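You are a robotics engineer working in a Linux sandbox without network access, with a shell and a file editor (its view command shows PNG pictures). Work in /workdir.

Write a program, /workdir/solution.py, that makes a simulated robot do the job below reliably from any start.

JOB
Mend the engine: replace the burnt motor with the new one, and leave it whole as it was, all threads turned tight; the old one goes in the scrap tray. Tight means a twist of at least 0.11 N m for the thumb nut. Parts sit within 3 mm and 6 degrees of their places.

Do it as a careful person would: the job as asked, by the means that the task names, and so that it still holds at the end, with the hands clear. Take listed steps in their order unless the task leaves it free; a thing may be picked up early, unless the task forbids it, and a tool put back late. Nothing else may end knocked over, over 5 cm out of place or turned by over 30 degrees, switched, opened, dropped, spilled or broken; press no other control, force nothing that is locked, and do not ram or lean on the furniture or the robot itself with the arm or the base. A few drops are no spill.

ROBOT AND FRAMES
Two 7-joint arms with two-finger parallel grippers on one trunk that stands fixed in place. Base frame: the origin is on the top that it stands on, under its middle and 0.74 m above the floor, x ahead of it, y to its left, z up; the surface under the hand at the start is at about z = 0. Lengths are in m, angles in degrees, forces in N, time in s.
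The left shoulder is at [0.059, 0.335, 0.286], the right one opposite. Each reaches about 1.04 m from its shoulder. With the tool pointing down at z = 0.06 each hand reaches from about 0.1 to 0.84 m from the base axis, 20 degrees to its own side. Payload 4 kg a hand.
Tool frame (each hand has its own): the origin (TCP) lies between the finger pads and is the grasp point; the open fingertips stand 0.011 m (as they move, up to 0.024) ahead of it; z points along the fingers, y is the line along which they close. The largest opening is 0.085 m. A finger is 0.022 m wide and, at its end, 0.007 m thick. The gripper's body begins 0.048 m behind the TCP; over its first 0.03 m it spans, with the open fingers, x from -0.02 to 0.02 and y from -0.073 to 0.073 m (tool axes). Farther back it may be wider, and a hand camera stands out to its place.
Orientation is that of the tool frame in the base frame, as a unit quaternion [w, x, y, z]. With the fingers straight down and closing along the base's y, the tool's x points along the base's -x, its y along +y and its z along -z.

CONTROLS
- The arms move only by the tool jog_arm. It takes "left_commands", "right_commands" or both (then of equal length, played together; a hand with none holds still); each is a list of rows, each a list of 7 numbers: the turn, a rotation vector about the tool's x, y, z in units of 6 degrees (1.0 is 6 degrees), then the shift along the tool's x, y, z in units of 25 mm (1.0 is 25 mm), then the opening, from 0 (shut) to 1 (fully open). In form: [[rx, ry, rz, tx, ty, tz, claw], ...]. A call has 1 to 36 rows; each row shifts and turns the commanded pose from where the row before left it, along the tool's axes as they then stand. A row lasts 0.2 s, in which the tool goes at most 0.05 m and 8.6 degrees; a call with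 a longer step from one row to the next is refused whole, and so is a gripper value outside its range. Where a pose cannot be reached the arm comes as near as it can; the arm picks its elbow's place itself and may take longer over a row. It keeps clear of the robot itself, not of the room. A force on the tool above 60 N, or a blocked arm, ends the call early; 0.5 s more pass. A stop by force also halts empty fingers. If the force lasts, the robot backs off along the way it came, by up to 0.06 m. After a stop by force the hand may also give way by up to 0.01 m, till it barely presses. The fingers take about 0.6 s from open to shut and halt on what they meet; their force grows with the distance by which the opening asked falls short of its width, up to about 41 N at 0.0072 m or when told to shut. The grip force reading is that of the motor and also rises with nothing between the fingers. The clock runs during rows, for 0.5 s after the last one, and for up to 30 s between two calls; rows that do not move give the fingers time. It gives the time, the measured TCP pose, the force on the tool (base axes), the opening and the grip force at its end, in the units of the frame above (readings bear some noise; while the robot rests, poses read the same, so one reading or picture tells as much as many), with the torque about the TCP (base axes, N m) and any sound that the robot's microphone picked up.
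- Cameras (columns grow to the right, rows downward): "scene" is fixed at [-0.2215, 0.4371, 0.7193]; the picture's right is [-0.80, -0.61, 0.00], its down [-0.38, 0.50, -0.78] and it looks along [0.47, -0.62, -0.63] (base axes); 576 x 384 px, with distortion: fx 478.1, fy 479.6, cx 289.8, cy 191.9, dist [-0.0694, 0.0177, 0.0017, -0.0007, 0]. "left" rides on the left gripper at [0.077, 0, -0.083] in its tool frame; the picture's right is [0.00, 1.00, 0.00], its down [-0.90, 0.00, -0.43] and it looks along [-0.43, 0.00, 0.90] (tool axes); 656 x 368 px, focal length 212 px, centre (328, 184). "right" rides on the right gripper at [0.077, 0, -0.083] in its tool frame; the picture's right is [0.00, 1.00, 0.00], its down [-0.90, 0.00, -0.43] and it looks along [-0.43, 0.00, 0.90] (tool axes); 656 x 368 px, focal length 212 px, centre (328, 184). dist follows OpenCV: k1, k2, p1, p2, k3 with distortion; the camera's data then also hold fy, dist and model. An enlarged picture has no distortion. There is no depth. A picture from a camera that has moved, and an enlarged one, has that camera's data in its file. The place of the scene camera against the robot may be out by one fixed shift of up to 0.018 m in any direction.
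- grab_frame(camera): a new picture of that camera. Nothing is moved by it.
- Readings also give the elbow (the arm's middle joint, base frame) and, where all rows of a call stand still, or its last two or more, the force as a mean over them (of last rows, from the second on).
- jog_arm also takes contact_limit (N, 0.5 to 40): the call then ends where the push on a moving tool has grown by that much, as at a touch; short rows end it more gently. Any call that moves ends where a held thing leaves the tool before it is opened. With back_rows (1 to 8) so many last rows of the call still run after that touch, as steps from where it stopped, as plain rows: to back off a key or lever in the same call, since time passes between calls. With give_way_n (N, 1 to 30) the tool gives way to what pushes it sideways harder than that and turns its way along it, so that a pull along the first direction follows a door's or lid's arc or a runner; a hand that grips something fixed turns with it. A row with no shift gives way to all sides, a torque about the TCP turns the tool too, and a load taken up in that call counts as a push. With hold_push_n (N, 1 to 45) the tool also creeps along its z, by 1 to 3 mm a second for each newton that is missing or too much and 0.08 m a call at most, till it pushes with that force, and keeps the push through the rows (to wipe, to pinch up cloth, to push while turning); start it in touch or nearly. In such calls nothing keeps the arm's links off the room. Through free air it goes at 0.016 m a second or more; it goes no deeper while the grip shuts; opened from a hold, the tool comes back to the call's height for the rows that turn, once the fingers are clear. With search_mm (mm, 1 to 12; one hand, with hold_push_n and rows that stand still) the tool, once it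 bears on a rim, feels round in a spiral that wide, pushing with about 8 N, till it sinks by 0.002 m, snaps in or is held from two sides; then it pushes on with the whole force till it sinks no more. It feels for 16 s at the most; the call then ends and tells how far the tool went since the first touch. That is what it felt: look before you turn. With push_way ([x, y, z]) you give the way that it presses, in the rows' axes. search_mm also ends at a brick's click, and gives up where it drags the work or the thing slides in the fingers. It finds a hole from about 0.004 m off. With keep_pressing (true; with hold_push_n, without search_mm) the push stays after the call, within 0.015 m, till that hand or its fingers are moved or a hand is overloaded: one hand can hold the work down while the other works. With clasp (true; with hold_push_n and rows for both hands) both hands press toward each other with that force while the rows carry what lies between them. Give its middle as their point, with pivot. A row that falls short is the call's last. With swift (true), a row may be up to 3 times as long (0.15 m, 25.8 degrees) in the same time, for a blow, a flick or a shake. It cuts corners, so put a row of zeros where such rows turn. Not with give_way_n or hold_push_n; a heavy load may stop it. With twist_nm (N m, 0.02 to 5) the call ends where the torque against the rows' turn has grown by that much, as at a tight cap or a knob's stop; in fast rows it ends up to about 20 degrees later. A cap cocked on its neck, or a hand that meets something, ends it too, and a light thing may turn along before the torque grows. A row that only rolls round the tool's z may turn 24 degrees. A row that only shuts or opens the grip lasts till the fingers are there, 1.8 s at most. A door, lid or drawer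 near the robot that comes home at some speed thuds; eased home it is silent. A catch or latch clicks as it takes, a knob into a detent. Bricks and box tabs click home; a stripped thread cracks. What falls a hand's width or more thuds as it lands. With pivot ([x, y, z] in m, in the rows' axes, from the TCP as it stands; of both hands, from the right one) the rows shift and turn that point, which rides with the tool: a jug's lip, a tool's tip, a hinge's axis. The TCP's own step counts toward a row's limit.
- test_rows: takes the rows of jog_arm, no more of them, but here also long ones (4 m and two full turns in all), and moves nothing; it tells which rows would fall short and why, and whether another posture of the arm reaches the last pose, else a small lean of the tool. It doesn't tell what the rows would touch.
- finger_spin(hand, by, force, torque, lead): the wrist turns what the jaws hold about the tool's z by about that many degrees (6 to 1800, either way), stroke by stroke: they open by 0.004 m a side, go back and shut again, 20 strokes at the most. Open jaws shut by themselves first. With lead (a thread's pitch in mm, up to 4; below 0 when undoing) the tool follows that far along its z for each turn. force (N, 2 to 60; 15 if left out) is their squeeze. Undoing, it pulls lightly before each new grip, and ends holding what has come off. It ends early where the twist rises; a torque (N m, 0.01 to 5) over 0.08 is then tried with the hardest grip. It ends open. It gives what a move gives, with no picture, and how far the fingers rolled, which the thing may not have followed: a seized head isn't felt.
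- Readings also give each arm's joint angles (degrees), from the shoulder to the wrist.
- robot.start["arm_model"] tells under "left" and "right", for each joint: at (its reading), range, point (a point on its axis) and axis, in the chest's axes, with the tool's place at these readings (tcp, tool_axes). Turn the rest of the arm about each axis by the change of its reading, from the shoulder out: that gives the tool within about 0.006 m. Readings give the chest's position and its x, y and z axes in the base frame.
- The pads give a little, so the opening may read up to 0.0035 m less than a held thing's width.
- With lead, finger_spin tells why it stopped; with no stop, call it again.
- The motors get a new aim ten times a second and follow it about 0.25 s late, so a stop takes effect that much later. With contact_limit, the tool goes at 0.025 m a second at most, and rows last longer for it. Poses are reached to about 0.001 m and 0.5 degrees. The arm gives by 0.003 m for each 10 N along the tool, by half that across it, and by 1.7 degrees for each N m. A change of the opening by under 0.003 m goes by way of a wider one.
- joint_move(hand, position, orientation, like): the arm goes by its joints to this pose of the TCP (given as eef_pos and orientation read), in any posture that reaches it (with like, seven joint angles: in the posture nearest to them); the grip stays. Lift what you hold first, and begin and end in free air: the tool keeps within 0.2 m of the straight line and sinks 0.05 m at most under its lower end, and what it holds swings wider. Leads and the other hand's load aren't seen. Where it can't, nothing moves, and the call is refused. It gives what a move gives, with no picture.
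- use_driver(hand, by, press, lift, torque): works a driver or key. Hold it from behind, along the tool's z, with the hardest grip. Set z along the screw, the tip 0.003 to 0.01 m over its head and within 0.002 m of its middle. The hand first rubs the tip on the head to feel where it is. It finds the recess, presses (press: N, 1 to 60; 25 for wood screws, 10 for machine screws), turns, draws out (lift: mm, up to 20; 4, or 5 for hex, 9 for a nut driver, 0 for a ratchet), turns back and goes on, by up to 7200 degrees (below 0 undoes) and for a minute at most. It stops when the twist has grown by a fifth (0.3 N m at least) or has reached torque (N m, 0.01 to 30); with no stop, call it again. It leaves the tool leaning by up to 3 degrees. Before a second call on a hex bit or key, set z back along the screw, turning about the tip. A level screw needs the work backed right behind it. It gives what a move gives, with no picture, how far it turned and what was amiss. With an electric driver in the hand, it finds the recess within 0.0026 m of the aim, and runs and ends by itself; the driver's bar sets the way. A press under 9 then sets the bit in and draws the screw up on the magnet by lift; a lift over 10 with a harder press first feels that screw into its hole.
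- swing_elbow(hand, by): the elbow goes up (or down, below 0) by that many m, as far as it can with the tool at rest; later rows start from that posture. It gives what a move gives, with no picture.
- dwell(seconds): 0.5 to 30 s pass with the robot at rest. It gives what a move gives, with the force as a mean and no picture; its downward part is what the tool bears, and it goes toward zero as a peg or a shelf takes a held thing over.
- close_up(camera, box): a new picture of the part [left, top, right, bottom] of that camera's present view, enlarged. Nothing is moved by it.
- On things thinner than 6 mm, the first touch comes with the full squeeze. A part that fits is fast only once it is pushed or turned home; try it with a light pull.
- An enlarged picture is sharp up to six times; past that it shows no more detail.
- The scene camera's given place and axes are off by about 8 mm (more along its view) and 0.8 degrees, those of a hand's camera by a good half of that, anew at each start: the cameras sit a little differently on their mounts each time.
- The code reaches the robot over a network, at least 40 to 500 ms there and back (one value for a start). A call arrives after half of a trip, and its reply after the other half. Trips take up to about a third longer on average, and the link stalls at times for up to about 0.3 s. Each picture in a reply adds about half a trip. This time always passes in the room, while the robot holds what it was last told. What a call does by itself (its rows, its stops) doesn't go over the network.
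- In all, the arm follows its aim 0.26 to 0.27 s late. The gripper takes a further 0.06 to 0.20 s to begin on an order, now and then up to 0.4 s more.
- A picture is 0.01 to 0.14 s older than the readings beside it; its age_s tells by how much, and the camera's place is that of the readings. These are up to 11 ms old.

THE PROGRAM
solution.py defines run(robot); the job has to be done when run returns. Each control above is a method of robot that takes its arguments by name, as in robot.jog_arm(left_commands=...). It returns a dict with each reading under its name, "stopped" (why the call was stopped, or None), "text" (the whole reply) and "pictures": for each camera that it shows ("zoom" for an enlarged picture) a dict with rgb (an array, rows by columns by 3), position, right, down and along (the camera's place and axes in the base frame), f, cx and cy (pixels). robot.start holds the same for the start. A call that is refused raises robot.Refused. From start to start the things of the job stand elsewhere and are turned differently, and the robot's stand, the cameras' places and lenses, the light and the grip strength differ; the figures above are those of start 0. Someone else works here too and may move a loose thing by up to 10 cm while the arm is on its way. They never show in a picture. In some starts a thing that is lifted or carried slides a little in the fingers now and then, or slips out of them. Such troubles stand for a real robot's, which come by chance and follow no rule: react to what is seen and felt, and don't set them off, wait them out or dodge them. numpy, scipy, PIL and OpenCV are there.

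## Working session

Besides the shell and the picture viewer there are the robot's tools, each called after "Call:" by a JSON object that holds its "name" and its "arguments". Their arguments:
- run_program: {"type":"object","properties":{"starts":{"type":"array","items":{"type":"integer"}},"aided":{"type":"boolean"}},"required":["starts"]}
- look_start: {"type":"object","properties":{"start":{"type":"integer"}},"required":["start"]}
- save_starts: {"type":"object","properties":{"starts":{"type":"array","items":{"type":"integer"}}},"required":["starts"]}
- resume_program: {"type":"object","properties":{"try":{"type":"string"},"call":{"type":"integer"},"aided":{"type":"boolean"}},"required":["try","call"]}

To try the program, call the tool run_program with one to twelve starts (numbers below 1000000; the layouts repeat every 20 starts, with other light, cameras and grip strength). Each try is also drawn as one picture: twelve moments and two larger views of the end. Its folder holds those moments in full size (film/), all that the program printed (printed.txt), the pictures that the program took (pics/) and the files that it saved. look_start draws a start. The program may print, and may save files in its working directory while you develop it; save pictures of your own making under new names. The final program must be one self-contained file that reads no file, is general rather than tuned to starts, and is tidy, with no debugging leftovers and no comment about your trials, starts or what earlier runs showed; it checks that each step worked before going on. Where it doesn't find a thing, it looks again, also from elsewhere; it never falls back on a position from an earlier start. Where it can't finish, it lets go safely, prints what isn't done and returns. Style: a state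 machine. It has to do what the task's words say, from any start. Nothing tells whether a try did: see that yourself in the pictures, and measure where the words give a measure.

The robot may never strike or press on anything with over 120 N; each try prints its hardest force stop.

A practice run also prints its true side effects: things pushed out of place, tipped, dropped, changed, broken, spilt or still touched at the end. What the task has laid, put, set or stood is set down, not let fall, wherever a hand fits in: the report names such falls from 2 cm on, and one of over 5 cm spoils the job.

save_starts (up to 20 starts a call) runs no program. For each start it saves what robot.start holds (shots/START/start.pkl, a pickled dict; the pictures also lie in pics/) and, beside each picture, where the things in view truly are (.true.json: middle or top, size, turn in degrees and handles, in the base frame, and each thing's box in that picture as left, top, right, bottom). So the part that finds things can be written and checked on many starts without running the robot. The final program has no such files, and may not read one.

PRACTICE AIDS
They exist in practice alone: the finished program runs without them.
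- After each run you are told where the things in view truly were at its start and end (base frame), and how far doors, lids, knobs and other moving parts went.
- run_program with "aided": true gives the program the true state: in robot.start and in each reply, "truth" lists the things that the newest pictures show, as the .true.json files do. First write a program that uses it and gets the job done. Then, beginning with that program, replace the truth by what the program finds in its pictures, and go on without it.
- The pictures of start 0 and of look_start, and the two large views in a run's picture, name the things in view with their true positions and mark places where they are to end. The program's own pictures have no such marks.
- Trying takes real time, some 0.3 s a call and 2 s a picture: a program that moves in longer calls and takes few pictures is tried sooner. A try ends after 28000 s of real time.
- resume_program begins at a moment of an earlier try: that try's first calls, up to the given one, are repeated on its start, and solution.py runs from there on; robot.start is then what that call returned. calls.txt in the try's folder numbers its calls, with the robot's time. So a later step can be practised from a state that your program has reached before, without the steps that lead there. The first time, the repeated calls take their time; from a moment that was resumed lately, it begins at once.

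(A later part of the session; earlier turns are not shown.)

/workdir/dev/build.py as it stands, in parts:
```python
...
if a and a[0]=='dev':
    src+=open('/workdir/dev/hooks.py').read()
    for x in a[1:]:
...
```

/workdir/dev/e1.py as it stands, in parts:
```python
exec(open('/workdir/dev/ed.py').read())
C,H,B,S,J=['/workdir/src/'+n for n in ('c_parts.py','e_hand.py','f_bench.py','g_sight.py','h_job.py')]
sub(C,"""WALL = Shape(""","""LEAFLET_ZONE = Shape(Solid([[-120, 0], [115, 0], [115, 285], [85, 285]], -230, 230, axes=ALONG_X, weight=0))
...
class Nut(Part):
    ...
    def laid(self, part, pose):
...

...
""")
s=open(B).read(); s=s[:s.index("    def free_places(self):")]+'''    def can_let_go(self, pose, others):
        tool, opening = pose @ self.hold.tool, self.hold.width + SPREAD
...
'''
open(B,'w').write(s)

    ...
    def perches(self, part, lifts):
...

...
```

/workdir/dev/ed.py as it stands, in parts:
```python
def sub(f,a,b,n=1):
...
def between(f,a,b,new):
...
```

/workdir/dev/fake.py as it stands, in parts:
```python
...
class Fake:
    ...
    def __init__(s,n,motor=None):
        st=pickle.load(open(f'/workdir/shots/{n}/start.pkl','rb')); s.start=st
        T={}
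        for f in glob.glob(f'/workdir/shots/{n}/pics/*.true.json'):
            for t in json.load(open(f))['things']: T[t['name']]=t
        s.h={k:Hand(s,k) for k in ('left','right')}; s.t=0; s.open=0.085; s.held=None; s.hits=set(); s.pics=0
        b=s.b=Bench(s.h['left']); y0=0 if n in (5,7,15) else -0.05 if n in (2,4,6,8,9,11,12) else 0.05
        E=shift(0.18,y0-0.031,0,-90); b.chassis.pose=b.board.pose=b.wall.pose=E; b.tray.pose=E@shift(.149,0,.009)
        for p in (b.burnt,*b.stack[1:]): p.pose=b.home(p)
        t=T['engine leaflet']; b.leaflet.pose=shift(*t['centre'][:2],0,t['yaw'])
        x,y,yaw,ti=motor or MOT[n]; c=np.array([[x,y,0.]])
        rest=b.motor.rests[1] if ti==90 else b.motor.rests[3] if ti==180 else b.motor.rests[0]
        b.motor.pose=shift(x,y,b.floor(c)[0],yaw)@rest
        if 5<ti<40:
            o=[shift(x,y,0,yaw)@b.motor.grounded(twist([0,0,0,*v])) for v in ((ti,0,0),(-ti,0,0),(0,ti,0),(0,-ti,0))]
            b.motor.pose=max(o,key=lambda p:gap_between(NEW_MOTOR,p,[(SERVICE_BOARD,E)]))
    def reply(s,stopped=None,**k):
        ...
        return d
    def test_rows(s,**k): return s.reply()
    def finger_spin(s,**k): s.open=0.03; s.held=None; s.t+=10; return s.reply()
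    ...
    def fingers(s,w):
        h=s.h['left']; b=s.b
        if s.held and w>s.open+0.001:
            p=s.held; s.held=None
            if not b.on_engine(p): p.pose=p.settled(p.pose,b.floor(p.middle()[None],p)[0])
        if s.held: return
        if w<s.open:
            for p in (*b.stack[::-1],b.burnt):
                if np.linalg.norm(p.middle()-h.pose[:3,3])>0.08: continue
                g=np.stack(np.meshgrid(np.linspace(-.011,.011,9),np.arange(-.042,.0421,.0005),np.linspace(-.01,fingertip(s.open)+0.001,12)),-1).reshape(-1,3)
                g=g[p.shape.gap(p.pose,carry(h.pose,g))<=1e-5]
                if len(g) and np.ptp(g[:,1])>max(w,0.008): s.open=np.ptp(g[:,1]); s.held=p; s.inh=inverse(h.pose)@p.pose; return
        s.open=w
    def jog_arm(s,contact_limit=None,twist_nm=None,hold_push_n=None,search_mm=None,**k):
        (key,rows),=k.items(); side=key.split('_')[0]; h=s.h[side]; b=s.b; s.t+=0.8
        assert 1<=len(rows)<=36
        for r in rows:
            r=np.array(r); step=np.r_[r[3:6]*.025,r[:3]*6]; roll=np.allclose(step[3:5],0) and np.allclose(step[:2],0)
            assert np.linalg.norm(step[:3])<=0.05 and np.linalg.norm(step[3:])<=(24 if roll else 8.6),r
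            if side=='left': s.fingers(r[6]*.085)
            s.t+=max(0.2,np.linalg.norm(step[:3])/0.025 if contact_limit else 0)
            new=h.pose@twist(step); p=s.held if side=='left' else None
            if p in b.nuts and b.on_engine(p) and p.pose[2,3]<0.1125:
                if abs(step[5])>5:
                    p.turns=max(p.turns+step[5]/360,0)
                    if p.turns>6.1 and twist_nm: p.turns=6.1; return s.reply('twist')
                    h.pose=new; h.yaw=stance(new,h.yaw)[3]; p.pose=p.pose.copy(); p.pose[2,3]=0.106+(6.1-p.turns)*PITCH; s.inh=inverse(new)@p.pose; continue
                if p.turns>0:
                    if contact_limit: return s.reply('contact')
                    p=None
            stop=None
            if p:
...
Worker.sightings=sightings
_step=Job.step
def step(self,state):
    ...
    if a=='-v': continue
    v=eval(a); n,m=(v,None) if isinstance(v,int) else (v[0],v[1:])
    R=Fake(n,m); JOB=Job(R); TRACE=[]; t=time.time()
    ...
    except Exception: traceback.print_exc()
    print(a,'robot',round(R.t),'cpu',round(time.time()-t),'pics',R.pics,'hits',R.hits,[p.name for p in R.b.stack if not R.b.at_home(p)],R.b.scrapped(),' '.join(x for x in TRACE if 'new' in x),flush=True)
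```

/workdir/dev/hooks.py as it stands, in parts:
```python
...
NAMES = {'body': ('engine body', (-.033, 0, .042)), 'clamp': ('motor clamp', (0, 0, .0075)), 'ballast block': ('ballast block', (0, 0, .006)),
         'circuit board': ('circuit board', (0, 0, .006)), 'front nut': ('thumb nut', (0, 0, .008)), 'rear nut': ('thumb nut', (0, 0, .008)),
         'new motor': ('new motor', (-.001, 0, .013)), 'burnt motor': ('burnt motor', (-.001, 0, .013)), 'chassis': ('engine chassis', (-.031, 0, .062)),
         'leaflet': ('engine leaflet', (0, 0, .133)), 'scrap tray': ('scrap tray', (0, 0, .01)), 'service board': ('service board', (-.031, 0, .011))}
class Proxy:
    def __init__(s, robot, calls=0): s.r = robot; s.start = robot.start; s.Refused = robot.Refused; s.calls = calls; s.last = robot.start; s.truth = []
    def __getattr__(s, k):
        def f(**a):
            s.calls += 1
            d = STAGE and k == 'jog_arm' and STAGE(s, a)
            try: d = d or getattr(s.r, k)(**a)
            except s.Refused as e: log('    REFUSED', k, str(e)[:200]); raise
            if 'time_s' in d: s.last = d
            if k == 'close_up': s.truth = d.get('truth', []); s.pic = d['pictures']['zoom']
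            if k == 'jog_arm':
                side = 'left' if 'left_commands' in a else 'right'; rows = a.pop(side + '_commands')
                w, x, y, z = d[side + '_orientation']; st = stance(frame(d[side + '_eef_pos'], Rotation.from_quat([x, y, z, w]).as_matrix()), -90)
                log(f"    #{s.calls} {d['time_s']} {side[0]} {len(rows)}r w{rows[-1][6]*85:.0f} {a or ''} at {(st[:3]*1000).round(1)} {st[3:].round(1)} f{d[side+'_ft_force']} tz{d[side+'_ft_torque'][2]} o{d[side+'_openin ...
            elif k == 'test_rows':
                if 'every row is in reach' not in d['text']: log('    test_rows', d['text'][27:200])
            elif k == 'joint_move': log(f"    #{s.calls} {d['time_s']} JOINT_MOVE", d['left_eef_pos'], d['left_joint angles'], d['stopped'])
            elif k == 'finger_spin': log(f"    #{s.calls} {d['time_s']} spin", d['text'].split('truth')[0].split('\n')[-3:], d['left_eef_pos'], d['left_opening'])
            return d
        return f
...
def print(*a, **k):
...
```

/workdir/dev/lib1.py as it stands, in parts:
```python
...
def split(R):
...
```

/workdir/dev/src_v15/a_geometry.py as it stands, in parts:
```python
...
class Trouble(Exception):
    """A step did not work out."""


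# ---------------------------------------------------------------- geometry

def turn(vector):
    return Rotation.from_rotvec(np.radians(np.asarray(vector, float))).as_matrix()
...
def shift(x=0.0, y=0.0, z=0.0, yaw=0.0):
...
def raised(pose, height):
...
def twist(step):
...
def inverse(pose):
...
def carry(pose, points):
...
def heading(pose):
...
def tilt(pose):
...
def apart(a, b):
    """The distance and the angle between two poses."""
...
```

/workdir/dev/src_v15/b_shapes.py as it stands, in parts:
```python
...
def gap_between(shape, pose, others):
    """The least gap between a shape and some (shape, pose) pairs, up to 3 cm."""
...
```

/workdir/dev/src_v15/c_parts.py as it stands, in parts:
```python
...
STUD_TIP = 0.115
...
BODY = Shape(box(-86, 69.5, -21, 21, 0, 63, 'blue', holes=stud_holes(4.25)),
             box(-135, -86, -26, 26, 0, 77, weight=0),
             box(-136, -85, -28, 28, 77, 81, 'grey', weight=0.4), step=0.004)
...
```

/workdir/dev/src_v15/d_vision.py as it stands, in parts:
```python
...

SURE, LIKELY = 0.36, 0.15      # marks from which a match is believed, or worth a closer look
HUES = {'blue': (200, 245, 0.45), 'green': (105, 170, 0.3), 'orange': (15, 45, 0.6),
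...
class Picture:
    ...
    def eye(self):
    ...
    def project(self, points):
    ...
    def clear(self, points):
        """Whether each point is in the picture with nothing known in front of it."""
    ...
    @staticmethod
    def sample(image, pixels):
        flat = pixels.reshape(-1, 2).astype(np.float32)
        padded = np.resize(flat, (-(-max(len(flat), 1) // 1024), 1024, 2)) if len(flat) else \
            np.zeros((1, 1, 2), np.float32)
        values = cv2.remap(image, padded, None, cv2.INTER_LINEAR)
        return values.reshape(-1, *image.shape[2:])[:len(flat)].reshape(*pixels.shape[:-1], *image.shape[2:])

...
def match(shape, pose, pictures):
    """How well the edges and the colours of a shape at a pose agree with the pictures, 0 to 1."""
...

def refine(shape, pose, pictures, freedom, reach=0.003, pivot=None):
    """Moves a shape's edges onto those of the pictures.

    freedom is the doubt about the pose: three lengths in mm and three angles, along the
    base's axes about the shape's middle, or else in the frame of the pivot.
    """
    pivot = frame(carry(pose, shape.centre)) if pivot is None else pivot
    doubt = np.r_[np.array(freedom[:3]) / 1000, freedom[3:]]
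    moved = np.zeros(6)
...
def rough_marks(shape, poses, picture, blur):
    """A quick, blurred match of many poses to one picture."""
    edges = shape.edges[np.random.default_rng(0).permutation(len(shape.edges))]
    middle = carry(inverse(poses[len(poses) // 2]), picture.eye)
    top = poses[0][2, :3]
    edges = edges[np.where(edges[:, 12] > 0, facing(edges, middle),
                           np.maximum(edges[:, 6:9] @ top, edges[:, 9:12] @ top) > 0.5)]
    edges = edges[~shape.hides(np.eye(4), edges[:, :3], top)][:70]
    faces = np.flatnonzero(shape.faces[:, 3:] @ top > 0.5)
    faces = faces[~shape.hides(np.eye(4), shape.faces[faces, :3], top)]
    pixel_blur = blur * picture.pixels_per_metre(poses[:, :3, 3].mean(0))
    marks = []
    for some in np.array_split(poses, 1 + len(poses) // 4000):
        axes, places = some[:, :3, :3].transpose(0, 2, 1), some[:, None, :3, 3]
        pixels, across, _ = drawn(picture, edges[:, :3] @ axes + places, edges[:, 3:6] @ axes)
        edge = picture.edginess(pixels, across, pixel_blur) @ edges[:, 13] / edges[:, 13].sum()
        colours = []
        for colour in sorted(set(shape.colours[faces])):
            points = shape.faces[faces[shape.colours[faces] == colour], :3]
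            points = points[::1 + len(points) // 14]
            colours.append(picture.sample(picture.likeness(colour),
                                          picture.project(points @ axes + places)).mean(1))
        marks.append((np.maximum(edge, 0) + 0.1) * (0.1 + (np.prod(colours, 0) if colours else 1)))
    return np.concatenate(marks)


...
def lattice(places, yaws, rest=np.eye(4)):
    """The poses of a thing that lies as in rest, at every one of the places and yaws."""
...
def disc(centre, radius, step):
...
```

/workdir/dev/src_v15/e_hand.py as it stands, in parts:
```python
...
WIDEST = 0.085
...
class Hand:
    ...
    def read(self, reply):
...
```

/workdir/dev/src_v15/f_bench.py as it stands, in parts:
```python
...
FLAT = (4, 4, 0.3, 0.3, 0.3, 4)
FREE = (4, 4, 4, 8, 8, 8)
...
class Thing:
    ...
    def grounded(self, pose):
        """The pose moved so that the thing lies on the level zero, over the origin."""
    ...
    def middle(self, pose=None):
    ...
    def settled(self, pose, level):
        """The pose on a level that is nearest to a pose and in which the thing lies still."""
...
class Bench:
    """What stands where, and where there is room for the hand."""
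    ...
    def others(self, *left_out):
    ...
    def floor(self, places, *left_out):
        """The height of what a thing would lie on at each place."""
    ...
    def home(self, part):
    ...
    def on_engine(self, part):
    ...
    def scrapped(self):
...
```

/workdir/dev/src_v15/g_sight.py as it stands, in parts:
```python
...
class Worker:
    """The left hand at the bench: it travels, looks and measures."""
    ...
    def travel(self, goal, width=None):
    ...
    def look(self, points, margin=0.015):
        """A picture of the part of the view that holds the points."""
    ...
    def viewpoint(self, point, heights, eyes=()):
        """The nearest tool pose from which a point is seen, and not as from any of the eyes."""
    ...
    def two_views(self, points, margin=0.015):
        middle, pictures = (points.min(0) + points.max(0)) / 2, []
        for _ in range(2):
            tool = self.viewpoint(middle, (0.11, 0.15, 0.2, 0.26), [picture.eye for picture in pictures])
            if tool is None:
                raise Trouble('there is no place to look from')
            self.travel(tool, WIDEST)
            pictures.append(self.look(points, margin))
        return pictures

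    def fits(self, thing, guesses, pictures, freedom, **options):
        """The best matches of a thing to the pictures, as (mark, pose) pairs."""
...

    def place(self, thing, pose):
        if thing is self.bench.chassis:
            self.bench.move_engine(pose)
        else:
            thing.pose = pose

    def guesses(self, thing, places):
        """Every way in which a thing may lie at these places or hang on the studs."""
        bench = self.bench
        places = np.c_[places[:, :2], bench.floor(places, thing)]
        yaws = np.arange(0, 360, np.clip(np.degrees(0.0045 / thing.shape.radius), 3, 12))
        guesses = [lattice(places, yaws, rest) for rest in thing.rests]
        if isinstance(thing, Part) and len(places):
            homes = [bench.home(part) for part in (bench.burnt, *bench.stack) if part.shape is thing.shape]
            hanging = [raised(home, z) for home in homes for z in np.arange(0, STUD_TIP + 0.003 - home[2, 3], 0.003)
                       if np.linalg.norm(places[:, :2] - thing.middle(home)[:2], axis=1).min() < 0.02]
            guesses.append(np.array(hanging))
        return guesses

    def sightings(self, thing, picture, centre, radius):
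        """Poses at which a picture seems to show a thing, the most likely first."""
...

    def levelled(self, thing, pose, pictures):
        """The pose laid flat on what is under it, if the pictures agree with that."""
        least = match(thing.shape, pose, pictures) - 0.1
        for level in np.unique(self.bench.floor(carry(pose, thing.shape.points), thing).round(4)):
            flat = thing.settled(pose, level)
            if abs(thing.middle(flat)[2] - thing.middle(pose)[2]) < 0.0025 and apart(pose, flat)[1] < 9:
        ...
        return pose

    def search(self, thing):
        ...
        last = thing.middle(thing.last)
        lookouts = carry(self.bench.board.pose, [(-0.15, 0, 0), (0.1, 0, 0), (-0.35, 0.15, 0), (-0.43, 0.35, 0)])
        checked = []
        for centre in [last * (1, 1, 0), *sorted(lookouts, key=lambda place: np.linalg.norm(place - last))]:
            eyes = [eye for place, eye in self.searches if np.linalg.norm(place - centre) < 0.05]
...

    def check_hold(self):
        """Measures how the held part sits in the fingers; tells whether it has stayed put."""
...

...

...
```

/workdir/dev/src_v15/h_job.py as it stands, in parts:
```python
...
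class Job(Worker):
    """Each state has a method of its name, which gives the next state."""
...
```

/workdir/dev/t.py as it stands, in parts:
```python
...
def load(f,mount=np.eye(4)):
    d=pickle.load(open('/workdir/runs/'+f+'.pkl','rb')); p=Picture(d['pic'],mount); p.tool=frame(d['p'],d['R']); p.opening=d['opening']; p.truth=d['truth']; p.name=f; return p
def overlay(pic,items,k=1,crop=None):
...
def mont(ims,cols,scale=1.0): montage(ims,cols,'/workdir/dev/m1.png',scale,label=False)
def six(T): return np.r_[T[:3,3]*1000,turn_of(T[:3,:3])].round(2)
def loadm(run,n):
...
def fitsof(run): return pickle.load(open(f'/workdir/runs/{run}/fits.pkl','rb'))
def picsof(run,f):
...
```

```bash
cd /workdir; sed -i "s#\['/workdir/src/'+n#['src/'+n#; s#open(B).read()#open('/workdir/'+B).read()#; s#open(B,'w')#open('/workdir/'+B,'w')#" dev/e1.py; python3 dev/e1.py && python3 dev/build.py; grep -n "wound\|scrapped()\|\.rests" src/*.py | cut -c1-150
cat > dev/x.py <<'E'
exec(open('/workdir/dev/t.py').read())
exec(''.join(open(f).read() for f in sorted(glob.glob('/workdir/src/[e-g]_*.py'))))
for run in ('015_start3','015_start5'):
  for f in [f for f in fitsof(run) if f['name']=='body' and f['who'] in('sightings','inspect')][:3]:
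    W=Worker.__new__(Worker); W.bench=b=Bench(None)
    for t in b.things: t.pose=f['poses'][t.name]
    b.body.last=b.home(b.body); P=picsof(run,f); t0=time.time()
    tr=[t for t in P[-1].truth if t['name']=='engine body'][0]
    if f['who']=='sightings':
        r=[(match(BODY,p,P),p) for p in W.sightings(b.body,P[0],np.array(tr['centre'])*(1,1,0),0.2)]
    else:
        r=W.fits(b.body,W.guesses(b.body,disc(b.body.middle(seen),0.015,0.003)),P,FREE,keep=4)
    if f['who']=='sightings': seen=r[0][1]
    print(run,f['who'],f['pics'],'old',round(f['found'][0][0],2),'new',[round(m,2) for m,_ in r[:4]],((carry(r[0][1],(-.033,0,.042))-tr['centre'])*1000).round(1),round(heading(r[0][1])),round(tilt(r[0][1]),1),'true',tr['centre'],tr['yaw'],tr['tilt'],round(time.time()-t0,1))
E
OMP_NUM_THREADS=1 python3 dev/x.py
```

```text
src/e_hand.py:53:        """Whether the arm comes to a pose with its elbow up and its wrist not wound too far."""
src/f_bench.py:32:        self.rests = [Rest(self.grounded(twist([0, 0, 0, *rotation])), steps)
src/f_bench.py:45:        return max(self.rests, key=lambda rest: rest.pose[2, :3] @ pose[2, :3])
src/f_bench.py:79:        for rest in self.rests:
src/g_sight.py:142:        guesses = [lattice(places, yaws, rest.pose) for rest in thing.rests
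src/h_job.py:282:            wound_up = hand.bearing(seat @ bench.hold.tool) + STROKE / 2
src/h_job.py:283:            seat = raised(seat, Nut.TURNS * PITCH) @ shift(yaw=wound_up - heading(seat @ bench.hold.tool))
src/h_job.py:317:        """The tool pose for turning a nut on its stud, with the wrist wound by an angle."""
015_start3 sightings [146] old 0.68 new [0.62, 0.58, 0.5, 0.44] [-26.  -49.4 -57.3] 87 89.9 true [0.179, 0.062, 0.106] -88.0 13 12.8
015_start3 inspect [150, 154] old 0.4 new [0.8, 0.79, 0.41, 0.37] [-1.7 -0.3  1.1] -88 12.4 true [0.179, 0.062, 0.106] -88.0 13 3.6
015_start3 sightings [164] old 0.36 new [0.36, 0.31, 0.26, 0.26] [-15.3  18.5  -5.9] -84 179.9 true [0.299, 0.054, 0.045] -82.0 85 8.6
015_start5 sightings [148] old 0.54 new [0.54, 0.54, 0.51, 0.5] [ 36.5  -3.3 -70.9] 103 90.0 true [0.18, 0.024, 0.12] -89.0 22 16.1
015_start5 inspect [152, 156] old 0.28 new [0.28, 0.28, 0.23, 0.22] [-10.7   6.3 -62.2] 105 90.5 true [0.227, 0.023, 0.117] -79.0 42 3.5
015_start5 inspect [160, 164] old 0.25 new [0.07, 0.04, 0.04, 0.03] [-81.3  -7.   13.8] -79 174.2 true [0.308, 0.021, 0.037] -71.0 85 3.6
```

```bash
cd /workdir; cat > dev/x.py <<'E'
exec(open('/workdir/dev/t.py').read())
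exec(''.join(open(f).read() for f in sorted(glob.glob('/workdir/src/[e-g]_*.py'))))
ims=[]
for run in ('015_start3','015_start5'):
  for f in [f for f in fitsof(run) if f['name']=='body' and f['who'] in('sightings',)][:1]:
    W=Worker.__new__(Worker); W.bench=b=Bench(None)
    for t in b.things: t.pose=f['poses'][t.name]
    b.body.last=b.home(b.body); P=picsof(run,f); t0=time.time()
    tr=[t for t in P[-1].truth if t['name']=='engine body'][0]
    G=W.perches(b.body,np.arange(0,0.075,0.006))
    print([round(rough_marks(BODY,g,P[0],0.003).max(),2) for g in G], rough_marks(BODY,f['found'][0][1][None],P[0],0.003))
    for fr in (FLAT,FREE):
        r=W.fits(b.body,G,P,fr,blur=0.003,keep=4)
        print(run,[round(m,2) for m,_ in r[:4]],((carry(r[0][1],(-.033,0,.042))-tr['centre'])*1000).round(1),round(heading(r[0][1])),round(tilt(r[0][1]),1),'true',tr['centre'],tr['yaw'],tr['tilt'],round(time.time()-t0,1))
    ims+=[overlay(P[0],[(BODY,f['found'][0][1])]),overlay(P[0],[(BODY,r[0][1])])]
mont(ims,2,0.9)
E
OMP_NUM_THREADS=1 python3 dev/x.py
```

```text
[np.float64(0.39), np.float64(0.27), np.float64(0.22), np.float64(0.16), np.float64(0.16), np.float64(0.16), np.float64(0.14), np.float64(0.15), np.float64(0.15)] [0.5951]
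015_start3 [0.31, 0.29, 0.29, 0.28] [ -0.9 -10.4  -2.9] -87 23.9 true [0.179, 0.062, 0.106] -88.0 13 2.6
015_start3 [0.88, 0.56, 0.46, 0.39] [-0.9 -0.6 -0.2] -89 11.9 true [0.179, 0.062, 0.106] -88.0 13 4.1
[np.float64(0.13), np.float64(0.12), np.float64(0.12), np.float64(0.12), np.float64(0.08), np.float64(0.08), np.float64(0.08), np.float64(0.09), np.float64(0.1)] [0.5946]
015_start5 [0.14, 0.12, 0.12, 0.12] [  1.6 -33.4 -16.9] -92 17.9 true [0.18, 0.024, 0.12] -89.0 22 2.4
015_start5 [0.17, 0.17, 0.16, 0.14] [  1.7 -35.1 -21. ] -90 15.8 true [0.18, 0.024, 0.12] -89.0 22 3.9
```

View /workdir/dev/m1.png

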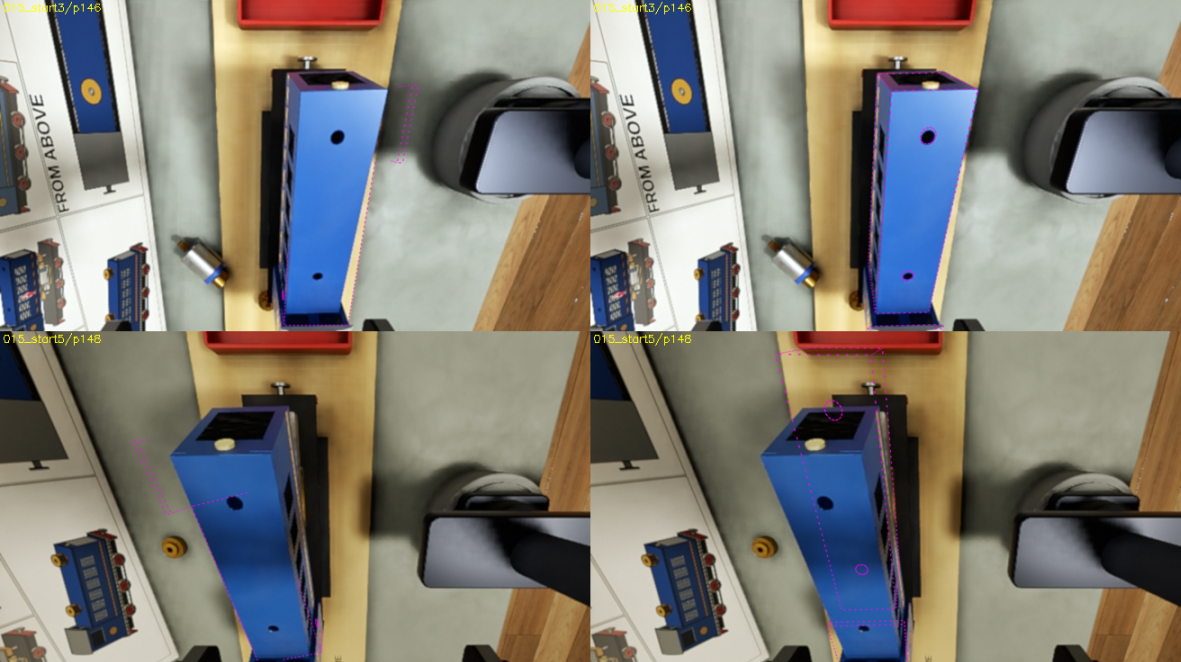

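```bash
cd /workdir; cat > dev/x.py <<'E'
exec(open('/workdir/dev/t.py').read())
exec(''.join(open(f).read() for f in sorted(glob.glob('/workdir/src/[e-g]_*.py'))))
for run in ('015_start5',):
  for f in [f for f in fitsof(run) if f['name']=='body' and f['who'] in('sightings',)][:1]:
    W=Worker.__new__(Worker); W.bench=b=Bench(None)
    for t in b.things: t.pose=f['poses'][t.name]
    P=picsof(run,f)
    tr=[t for t in P[-1].truth if t['name']=='engine body'][0]
    G=[lattice(disc(tr['centre'],0.004,0.002),np.arange(-95,-83,2),twist([0,0,0,r,p,0])@shift(.033,0,-.042)) for p in range(-24,-10,3) for r in range(-15,16,5)]
    r=W.fits(b.body,G,P,FREE,blur=0.002,keep=4); T=r[0][1]
    print([round(m,2) for m,_ in r[:4]],six(inverse(b.home(b.body))@T), carry(inverse(b.home(b.body)),b.body.middle(T))-BODY.centre)
    for blur in (.002,.003,.005):
      print(blur,rough_marks(BODY,T[None],P[0],blur),[rough_marks(BODY,(T@shift(*d))[None],P[0],blur).round(2)[0] for d in ((.002,0,0),(0,.002,0),(0,0,.003),(0,0,0,1.5))])
E
OMP_NUM_THREADS=1 python3 dev/x.py
```

```text
[0.81, 0.81, 0.81, 0.81] [ -8.55   1.1   49.5    0.24 -21.38   1.52] [-0.021  -0.0001  0.0346]
0.002 [0.0823] [np.float64(0.07), np.float64(0.06), np.float64(0.07), np.float64(0.07)]
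0.003 [0.0791] [np.float64(0.07), np.float64(0.07), np.float64(0.07), np.float64(0.07)]
0.005 [0.0725] [np.float64(0.06), np.float64(0.07), np.float64(0.07), np.float64(0.07)]
```

```bash
cd /workdir; cat > dev/e2.py <<'E'
exec(open('/workdir/dev/ed.py').read())
C,V,H,B,S,J=['src/'+n for n in ('c_parts.py','d_vision.py','e_hand.py','f_bench.py','g_sight.py','h_job.py')]
sub(V,"def sample(image, pixels):","def sample(image, pixels, outside=0.0):")
sub(V,"cv2.remap(image, padded, None, cv2.INTER_LINEAR)","cv2.remap(image, padded, None, cv2.INTER_LINEAR, borderValue=outside)")
sub(V,"picture.project(points @ axes + places)).mean(1))","picture.project(points @ axes + places), 0.6).mean(1))")
between(S,"    def guesses(self","    def levelled(self","""    def locate(self, thing, places, pictures, freedom, blur, leeway):
        \"\"\"Matches of a thing that lies at one of the places or sits on the studs, the best first.

        leeway is how deep a match may cut into other things.
        \"\"\"
        bench = self.bench
        places = np.c_[places[:, :2], bench.floor(places, thing)]
        yaws = np.arange(0, 360, np.clip(np.degrees(0.0045 / thing.shape.radius), 3, 12))
        guesses = [lattice(places, yaws, rest.pose) for rest in thing.rests
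                   if abs(rest.pose[2, 0]) < 0.5 or rest is thing.rest_near(thing.last)]
        found = [(mark, pose) for mark, pose in self.fits(thing, guesses, pictures, freedom, blur=blur, keep=4)
                 if mark and gap_between(thing.shape, pose, bench.others(thing)) > -leeway]
        for part in (part for part in (bench.burnt, *bench.stack) if part.name[-3:] == thing.name[-3:]):
            if np.linalg.norm(places[:, :2] - part.middle(bench.home(part))[:2], axis=1).min() < 0.04:
                found += self.fits(thing, self.perches(part), pictures, FREE, blur=blur, keep=2)
        return sorted(found, key=lambda pair: -pair[0])

    def perches(self, part):
        \"\"\"Poses of a part over its seat: hanging on the studs, or come down askew on them.\"\"\"
        home = self.bench.home(part)
        lifts = np.arange(0, STUD_TIP + 0.003 - home[2, 3], 0.003)
        guesses = [np.array([raised(home, lift) for lift in lifts])]
        if part in self.bench.stack[1:-2]:
            offsets = list(product(np.arange(-6, 7) * 0.005, np.arange(-2, 3) * 0.005, lifts[::2]))
            places, yaws = carry(home, part.shape.centre + offsets), heading(home) + np.arange(-12, 13, 3)
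            guesses += [lattice(places, yaws, twist([0, 0, 0, 0, pitch, 0]) @ shift(*-part.shape.centre))
                        for pitch in range(-24, 25, 6)]
        return guesses

    def sightings(self, thing, picture, centre, radius):
        \"\"\"Poses at which a picture seems to show a thing, the most likely first.\"\"\"
        places = disc(centre, radius, 0.004)
        places[:, 2] = self.bench.floor(places, thing) + 0.012
        picture.blockers = picture.own_blockers + self.bench.others(thing)
        places = places[picture.clear(places)]
        likeness = np.max([picture.likeness(colour) for colour in thing.colours], 0)
        tinted = places[picture.sample(likeness, picture.project(places)) > 0.4]
        if not len(tinted):
            return []
        places = places[cKDTree(tinted[:, :2]).query(places[:, :2])[0] < 0.022]
        return [pose for mark, pose in self.locate(thing, places, [picture], FLAT, 0.003, 0.0125) if mark >= LIKELY]

    def inspect(self, thing, pose):
        \"\"\"Takes a close look at a sighting from two sides; tells whether it is the thing.\"\"\"
        pictures = self.two_views(carry(pose, thing.shape.points), 0.025)
        found = self.locate(thing, disc(thing.middle(pose), 0.015, 0.003), pictures, FREE, 0.002, 0.008)
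        if not found or found[0][0] < SURE:
            return False
        pose = found[0][1]
        if getattr(thing, 'reversible', False):
            pose = min(pose, pose @ shift(yaw=180), key=lambda way: apart(way, thing.last)[1])
        thing.pose = self.levelled(thing, pose, pictures)
        return True

""")
sub(S,"""        for part in (part for part in (bench.burnt, *bench.stack) if part.name[-3:] == thing.name[-3:]):
            if np.linalg.norm(places[:, :2] - part.middle(bench.home(part))[:2], axis=1).min() < 0.04:
""","""        for part in (bench.burnt, *bench.stack):
            seat = part.middle(bench.home(part))
            if part.shape is thing.shape and np.linalg.norm((places - seat)[:, :2], axis=1).min() < 0.04:
""")
E
python3 dev/e2.py; cat > dev/refit.py <<'E'
# re-runs all saved sightings/inspections with the present code
exec(open('/workdir/dev/t.py').read())
exec(''.join(open(f).read() for f in sorted(glob.glob('/workdir/src/[e-g]_*.py'))))
h=open('/workdir/dev/hooks.py').read(); exec(h[h.index('NAMES ='):h.index('class Proxy')])
for run in sum((sorted(glob.glob('/workdir/runs/'+a)) for a in sys.argv[2:]),[]):
  run=run.split('/')[-1]; out=[]; done=set()
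  for f in fitsof(run):
    if f['who'] not in ('sightings','inspect','locate') or sys.argv[1] not in f['name']+'*' or (f['name'],f['pics'][-1]) in done: continue
    done.add((f['name'],f['pics'][-1]))
    W=Worker.__new__(Worker); W.bench=b=Bench(None)
    for t in b.things: t.pose=f['poses'][t.name]
    th=next(t for t in b.things if t.name==f['name']); th.last=np.eye(4); P=picsof(run,f); name,c=NAMES[th.name]
    if f['found'][0][1] is None: continue
    T=[t for t in P[-1].truth if t['name']==name]
    if not T: continue
    old=f['found'][0][1]; tr=min(T,key=lambda t:np.linalg.norm(carry(old,c)-t['centre']))
    if len(P)==1: r=[(match(th.shape,p,P),p) for p in W.sightings(th,P[0],np.array(tr['centre'])*(1,1,0),0.12)]
    else: r=W.locate(th,disc(th.middle(old),0.015,0.003),P,FREE,0.002,0.008)
    e=lambda p:round(1000*np.linalg.norm(carry(p,c)-tr['centre']),1)
    lim=12 if len(P)==1 else 3
    if not r or e(r[0][1])>lim or e(old)>lim: out.append(f"{th.name[:5]}{f['pics']} old {f['found'][0][0]:.2f}/{e(old)} new "+' '.join(f'{m:.2f}/{e(p)}' for m,p in r[:2])+f" tt{tr['tilt']}")
  print(run,len(done),*out,sep='\n   ',flush=True)
E
(OMP_NUM_THREADS=1 timeout 560 python3 dev/refit.py '*' 015_start3 015_start5 015_start9 015_start0 015_start7 015_start12 > dev/o1.txt 2>&1 & OMP_NUM_THREADS=1 timeout 560 python3 dev/refit.py '*' 015_start2 015_start16 015_start13 015_start11 015_start10 > dev/o2.txt 2>&1; wait); cat dev/o1.txt dev/o2.txt | cut -c1-120
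```

```text
015_start3
   6
   body[146] old 0.68/64.4 new 0.88/1.7 0.88/1.3 tt13
   body[150, 154] old 0.40/40.9 new 0.80/2.0 0.80/2.0 tt13
   body[164] old 0.36/24.7 new 0.36/24.7 0.31/59.7 tt85
   body[168, 172] old 0.47/23.9 new 0.50/20.7 0.43/14.6 tt85
015_start5
   15
   body[148] old 0.54/79.8 new 0.81/1.0 0.81/0.9 tt22
   body[152, 156] old 0.28/63.4 new 0.35/49.6 0.29/48.9 tt42
   body[160, 164] old 0.25/70.0 new 0.13/61.2 tt85
   body[168, 172] old 0.07/90.7 new 0.18/148.8 0.16/149.3 tt85
   body[176] old 0.36/70.4 new 0.55/4.4 0.52/11.6 tt85
   body[180, 184] old 0.37/58.4 new 0.33/46.8 0.30/53.9 tt85
   circu[194] old 0.10/61.3 new 0.20/44.6 0.16/34.4 tt97
   circu[198] old 0.18/48.5 new 0.39/45.1 0.22/51.0 tt97
   circu[203, 207] old 0.11/37.5 new 0.12/48.6 0.08/26.6 tt97
   circu[235] old 0.10/54.3 new  tt97
   circu[240] old 0.14/32.0 new  tt97
015_start9
   6
015_start0
   6
015_start7
   4
015_start12
   6
015_start2
   25
   body[148] old 0.71/53.8 new 0.81/3.3 0.81/3.3 tt88
   body[153, 158] old 0.35/54.4 new 0.39/50.5 0.35/54.1 tt88
   body[162, 166] old 0.47/34.4 new 0.49/20.1 0.47/34.4 tt88
   balla[207] old 0.36/102.3 new 0.79/0.7 0.36/102.7 tt0
   balla[211, 216] old 0.26/95.7 new 0.25/97.9 0.24/96.3 tt0
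   balla[220, 224] old 0.21/62.2 new 0.40/63.9 0.39/68.2 tt0
   balla[228, 232] old 0.27/209.8 new 0.51/218.6 0.21/196.5 tt0
015_start16
   19
   new m[226] old 0.16/191.0 new  tt0
   new m[230, 235] old 0.12/184.3 new 0.11/185.1 0.08/184.5 tt0
   new m[239] old 0.17/137.2 new 0.20/135.4 0.18/71.0 tt0
   new m[243, 247] old 0.15/140.7 new 0.15/135.8 0.15/141.7 tt0
   new m[251, 255] old 0.16/134.8 new 0.21/136.6 0.20/138.8 tt0
   new m[259, 263] old 0.11/179.2 new 0.11/179.3 0.10/170.9 tt0
   new m[267] old 0.18/260.6 new  tt0
   new m[271, 275] old 0.14/250.9 new 0.21/249.1 0.21/239.6 tt0
   new m[279, 283] old 0.20/435.3 new 0.21/435.2 0.19/434.7 tt0
015_start13
   15
   balla[189] old 0.41/62.1 new 0.97/4.4 0.97/4.4 tt3
   balla[193, 197] old 0.30/57.3 new  tt3
015_start11
   22
015_start10
   32
   burnt[322] old 0.36/28.7 new 0.36/28.7 0.30/32.9 tt0
   burnt[326, 330] old 0.36/25.3 new 0.43/1.5 0.37/28.6 tt0
```

```bash
cd /workdir; grep "FIT.*new motor" runs/015_start16/log.txt | head -12 | cut -c1-190; cat > dev/x.py <<'E'
exec(open('/workdir/dev/t.py').read())
ims=[loadm('015_start16',n).rgb[:,:,::-1].copy() for n in (226,239)]+[loadm('015_start2',n).rgb[:,:,::-1].copy() for n in (224,232)]
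mont(ims,2,0.8)
E
python3 dev/x.py
```

```text
  FIT sightings new motor pics [226] n 832704 marks [0.16, 0.13, 0.12, 0.11] [162.6 135.2  56. ] yaw 91.2 tilt 0.0 | ERR [-151.4  108.2   43. ] true yaw -87.0 tilt 0 cpu 13.3
  FIT inspect new motor pics [230, 235] n 14016 marks [0.12, 0.11, 0.08, 0.08] [165.3 126.5  57.3] yaw 90.6 tilt 105.5 | ERR [-148.7   99.5   44.3] true yaw -87.0 tilt 0 cpu 1.8
  FIT sightings new motor pics [239] n 1088474 marks [0.17, 0.17, 0.16, 0.16] [183.7  24.8  56. ] yaw -95.5 tilt 0.0 | ERR [-130.3   -2.2   43. ] true yaw -87.0 tilt 0 cpu 17.3
  FIT inspect new motor pics [243, 247] n 14042 marks [0.15, 0.14, 0.12, 0.11] [179.   16.   51.1] yaw 92.6 tilt 165.0 | ERR [-135.   -11.    38.1] true yaw -87.0 tilt 0 cpu 1.8
  FIT inspect new motor pics [251, 255] n 14042 marks [0.16, 0.13, 0.08, 0.08] [184.   22.   48.1] yaw -88.7 tilt 9.4 | ERR [-130.    -5.    35.1] true yaw -87.0 tilt 0 cpu 1.7
  FIT inspect new motor pics [259, 263] n 14016 marks [0.11, 0.1, 0.08, 0.08] [188.2 146.2  58.5] yaw 92.0 tilt 90.1 | ERR [-125.8  119.2   45.5] true yaw -87.0 tilt 0 cpu 1.8
  FIT sightings new motor pics [267] n 363072 marks [0.18, 0.17, 0.17, 0.15] [241.  277.1  21.5] yaw -1.4 tilt 0.2 | ERR [-73.  250.1   8.5] true yaw -87.0 tilt 0 cpu 6.1
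  FIT inspect new motor pics [271, 275] n 14016 marks [0.14, 0.12, 0.12, 0.11] [248.7 269.1  20.6] yaw -90.5 tilt 173.2 | ERR [-65.3 242.1   7.6] true yaw -87.0 tilt 0 cpu 1.8
  FIT inspect new motor pics [279, 283] n 14016 marks [0.2, 0.19, 0.19, 0.17] [411.5 451.1  22.5] yaw -89.3 tilt 171.3 | ERR [ 97.5 424.1   9.5] true yaw -87.0 tilt 0 cpu 1.8
  FIT sightings new motor pics [288] n 713306 marks [0.44, 0.43, 0.38, 0.37] [314.9  26.3  13. ] yaw -87.0 tilt 0.0 | ERR [ 0.9 -0.7 -0. ] true yaw -87.0 tilt 0 cpu 11.9
  FIT inspect new motor pics [292, 296] n 14016 marks [0.6, 0.5, 0.46, 0.45] [314.6  27.   13. ] yaw -87.2 tilt 0.8 | ERR [ 0.6 -0.  -0. ] true yaw -87.0 tilt 0 cpu 1.7
  FIT confirm new motor pics [308] n 328 marks [0.61, 0.61, 0.23] [314.7  26.9  12.9] yaw -87.2 tilt 0.2 | ERR [ 0.7 -0.1 -0.1] true yaw -87.0 tilt 0 cpu 0.2
```

View /workdir/dev/m1.png

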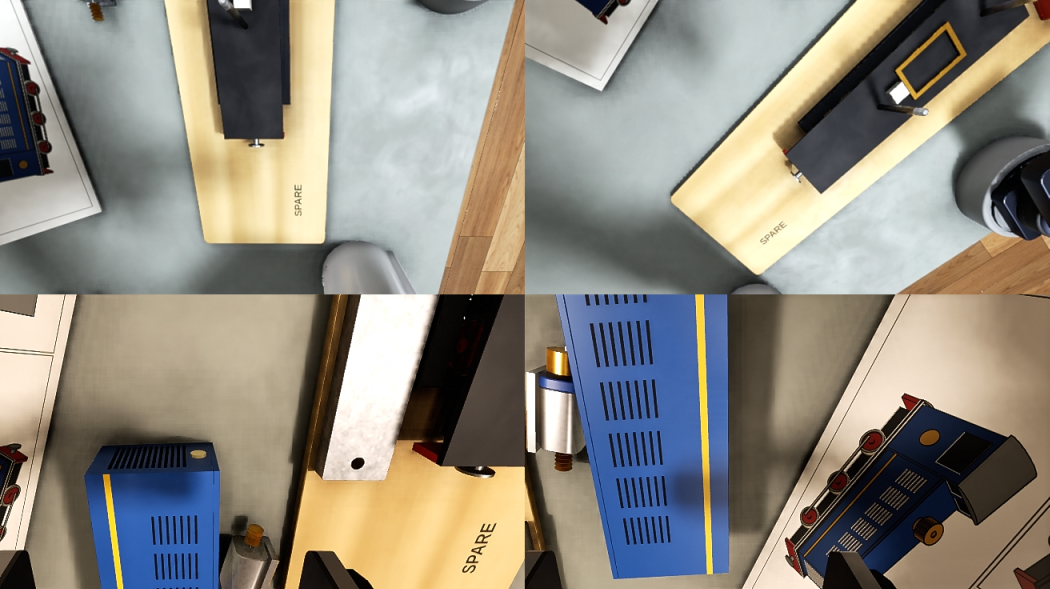

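```bash
cd /workdir; cat > dev/e3.py <<'E'
exec(open('/workdir/dev/ed.py').read())
C,V,H,B,S,J=['src/'+n for n in ('c_parts.py','d_vision.py','e_hand.py','f_bench.py','g_sight.py','h_job.py')]
sub(V,"SURE, LIKELY = 0.36, 0.15      # marks from which a match is believed, or worth a closer look",
"""LIKELY = 0.15          # the mark from which a match is worth a closer look
SURE = 0.36            # from which it is believed, if none is better
CERTAIN = 0.55         # from which no better one is looked for""")
between(S,"    def inspect(self","    def levelled(self","""    def inspect(self, thing, pose):
        \"\"\"Takes a close look at a sighting from two sides; gives a mark and a pose.\"\"\"
        pictures = self.two_views(carry(pose, thing.shape.points), 0.025)
        found = self.locate(thing, disc(thing.middle(pose), 0.015, 0.003), pictures, FREE, 0.002, 0.008)
        if not found or found[0][0] < SURE:
            return 0.0, None
        mark, pose = found[0]
        if getattr(thing, 'reversible', False):
            pose = min(pose, pose @ shift(yaw=180), key=lambda way: apart(way, thing.last)[1])
        return mark, self.levelled(thing, pose, pictures)

""")
between(S,"        checked = []\n","    def check_hold","""        checked, best = [], (0.0, None)
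        for centre in [last * (1, 1, 0), *sorted(lookouts, key=lambda place: np.linalg.norm(place - last))]:
            eyes = [eye for place, eye in self.searches if np.linalg.norm(place - centre) < 0.05]
            tool = self.viewpoint(centre, (0.24, 0.3, 0.36), eyes)
            if tool is None:
                continue
            self.travel(tool, WIDEST)
            picture = self.look(disc(centre, 0.15, 0.03))
            self.searches.append((centre, picture.eye))
            for pose in self.sightings(thing, picture, centre, 0.2)[:5]:
                if best[0] < CERTAIN and all(np.linalg.norm(thing.middle(pose) - place) > 0.015 for place in checked):
                    checked.append(thing.middle(pose))
                    with suppress(NoView):
                        best = max(best, self.inspect(thing, pose), key=lambda pair: pair[0])
            if best[0] > (SURE + CERTAIN) / 2:
                break
        if best[0] < SURE:
            raise Trouble(f'the {thing.name} is not to be seen')
        thing.pose = best[1]
        self.searches.clear()

""")
sub(S,"raise Trouble('there is no place to look from')","raise NoView('there is no place to look from')")
sub('src/a_geometry.py','''    """A step did not work out."""
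''','''    """A step did not work out."""


class NoView(Trouble):
    """The camera cannot be brought to see a place."""
''')
sub(S,"(-0.15, 0, 0), (0.1, 0, 0), (-0.35, 0.15, 0)","(-0.15, 0, 0), (0, 0.1, 0), (0.1, 0, 0), (-0.35, 0.15, 0)")
sub(S,"        lookouts = carry(self.bench.board.pose, [","        lookouts = carry(self.bench.board.pose,\n                         [")
F='dev/fake.py'
sub(F,"rest=b.motor.rests[1] if ti==90 else b.motor.rests[3] if ti==180 else b.motor.rests[0]","rest=b.motor.rests[1 if ti==90 else 3 if ti==180 else 0].pose")
sub(F,"            if not b.on_engine(p): p.pose=p.settled(p.pose,b.floor(p.middle()[None],p)[0])",
"""            if not b.on_engine(p):
                p.pose=b.laid(p,p.pose)
                if 60<tilt(p.pose)<85: p.pose=shift(*(p.middle()[:2]+p.pose[2,0]*p.pose[:2,0]*0.2),0,heading(p.pose))@p.rests[0].pose""")
sub(F,"        assert 1<=len(rows)<=36\n","""        assert 1<=len(rows)<=36
        if side=='left' and s.held and DROP and s.held.name.startswith(DROP[0]) and not contact_limit and not twist_nm and len(rows)>3 and not getattr(s,'dropped',0):
            p=s.held; s.held=None; s.dropped=1; s.open=0; _,x,y,yaw,rot=DROP
            q=b.board.pose@shift(x,y,0,yaw)@p.grounded(twist([0,0,0,*rot])); p.pose=raised(q,b.floor(p.middle(q)[None],p)[0]); print('   dropped gap',round(gap_between(p.shape,raised(p.pose,.002),b.others(p)),4)); TRACE.append('DROP'); return s.reply('left the tool')
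        if hold_push_n==6:
            p=min((b.burnt,*b.stack),key=lambda p:np.linalg.norm(p.middle()-h.pose[:3,3])); d=h.pose[:3,:3]@np.sum(rows,0)[3:6]*.025
            p.pose=b.laid(p,shift(*d)@p.pose); h.pose=shift(*d)@h.pose; return s.reply()
        if contact_limit==4 and not s.held and s.open<0.002: h.pose=raised(h.pose,np.sum(rows,0)[5]*-.025+.008); return s.reply('contact')
""")
sub(F,"v=eval(a); n,m=(v,None) if isinstance(v,int) else (v[0],v[1:])","v=eval(a); n,m=(v,None) if isinstance(v,int) else (v[0],v[1:]); DROP=None\n    if m and isinstance(m[0],str): DROP,m=m,None")
sub(F,"R.b.scrapped(),' '.join(x for x in TRACE if 'new' in x)","R.b.in_tray(R.b.burnt),' '.join(x for x in TRACE if (DROP[0][:3] if DROP else 'new') in x or x[:3] in('DRO','MAK'))")
sub(F,"def refine(","""def locate(self,thing,places,pictures,*a):
    t=next(t for t in R.b.things if t.name==thing.name); return [(0.8,t.pose)]
Worker.locate=locate
def refine(""")
sub(F,"    def test_rows(s","    def joint_move(s,**k): return s.reply()\n    def test_rows(s")
sub(F,"def place","def place",0)
sub(F,"_step=Job.step","print0=print\ndef print(*a,**k):\n    if 'mended' not in str(a[0]): print0(*a,**k)\n_step=Job.step")
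E
python3 dev/e3.py; export OMP_NUM_THREADS=1; (timeout 560 python3 dev/fake.py 0 1 2 3 4 5 6 7 8 9 > dev/o1.txt 2>&1 & timeout 560 python3 dev/fake.py 10 11 12 13 14 15 16 17 18 19 > dev/o2.txt 2>&1; wait); cat dev/o1.txt dev/o2.txt | cut -c1-200
```

```text
0 robot 703 cpu 19 pics 67 hits set() [] True FIN:new MEA:new PIC:new FIT:new MEA:new
1 robot 756 cpu 20 pics 73 hits set() [] True FIN:new MEA:new PIC:new LAY:new PIC:new LAY:new PIC:new FIT:new MEA:new
2 robot 732 cpu 21 pics 70 hits set() [] True FIN:new MEA:new PIC:new LAY:new PIC:new FIT:new MEA:new
3 robot 716 cpu 23 pics 67 hits set() [] True FIN:new MEA:new PIC:new FIT:new MEA:new
4 robot 721 cpu 18 pics 70 hits set() [] True FIN:new MEA:new PIC:new LAY:new PIC:new FIT:new MEA:new
5 robot 729 cpu 20 pics 70 hits set() [] True FIN:new MEA:new PIC:new LAY:new PIC:new FIT:new MEA:new
6 robot 733 cpu 18 pics 70 hits set() [] True FIN:new MEA:new PIC:new LAY:new PIC:new FIT:new MEA:new
7 robot 739 cpu 23 pics 70 hits set() [] True FIN:new MEA:new PIC:new LAY:new PIC:new FIT:new MEA:new
8 robot 744 cpu 19 pics 70 hits set() [] True FIN:new MEA:new PIC:new LAY:new PIC:new FIT:new MEA:new
9 robot 709 cpu 17 pics 67 hits set() [] True FIN:new MEA:new PIC:new FIT:new MEA:new
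10 robot 714 cpu 22 pics 67 hits set() [] True FIN:new MEA:new PIC:new FIT:new MEA:new
11 robot 774 cpu 23 pics 73 hits set() [] True FIN:new MEA:new PIC:new LAY:new PIC:new LAY:new PIC:new FIT:new MEA:new
12 robot 710 cpu 18 pics 67 hits set() [] True FIN:new MEA:new PIC:new FIT:new MEA:new
13 robot 719 cpu 24 pics 67 hits set() [] True FIN:new MEA:new PIC:new FIT:new MEA:new
14 robot 735 cpu 22 pics 70 hits {('load', 'new motor')} [] True FIN:new MEA:new PIC:new LAY:new PIC:new FIT:new MEA:new
15 robot 738 cpu 22 pics 70 hits set() [] True FIN:new MEA:new PIC:new LAY:new PIC:new FIT:new MEA:new
16 robot 700 cpu 22 pics 68 hits set() [] True FIN:new MEA:new PIC:new FIT:new MEA:new
17 robot 751 cpu 28 pics 74 hits set() [] True FIN:new MEA:new PIC:new LAY:new PIC:new FIT:new MEA:new
18 robot 742 cpu 26 pics 70 hits set() [] True FIN:new MEA:new PIC:new LAY:new PIC:new FIT:new MEA:new
19 robot 737 cpu 26 pics 70 hits set() [] True FIN:new MEA:new PIC:new LAY:new PIC:new FIT:new MEA:new
```

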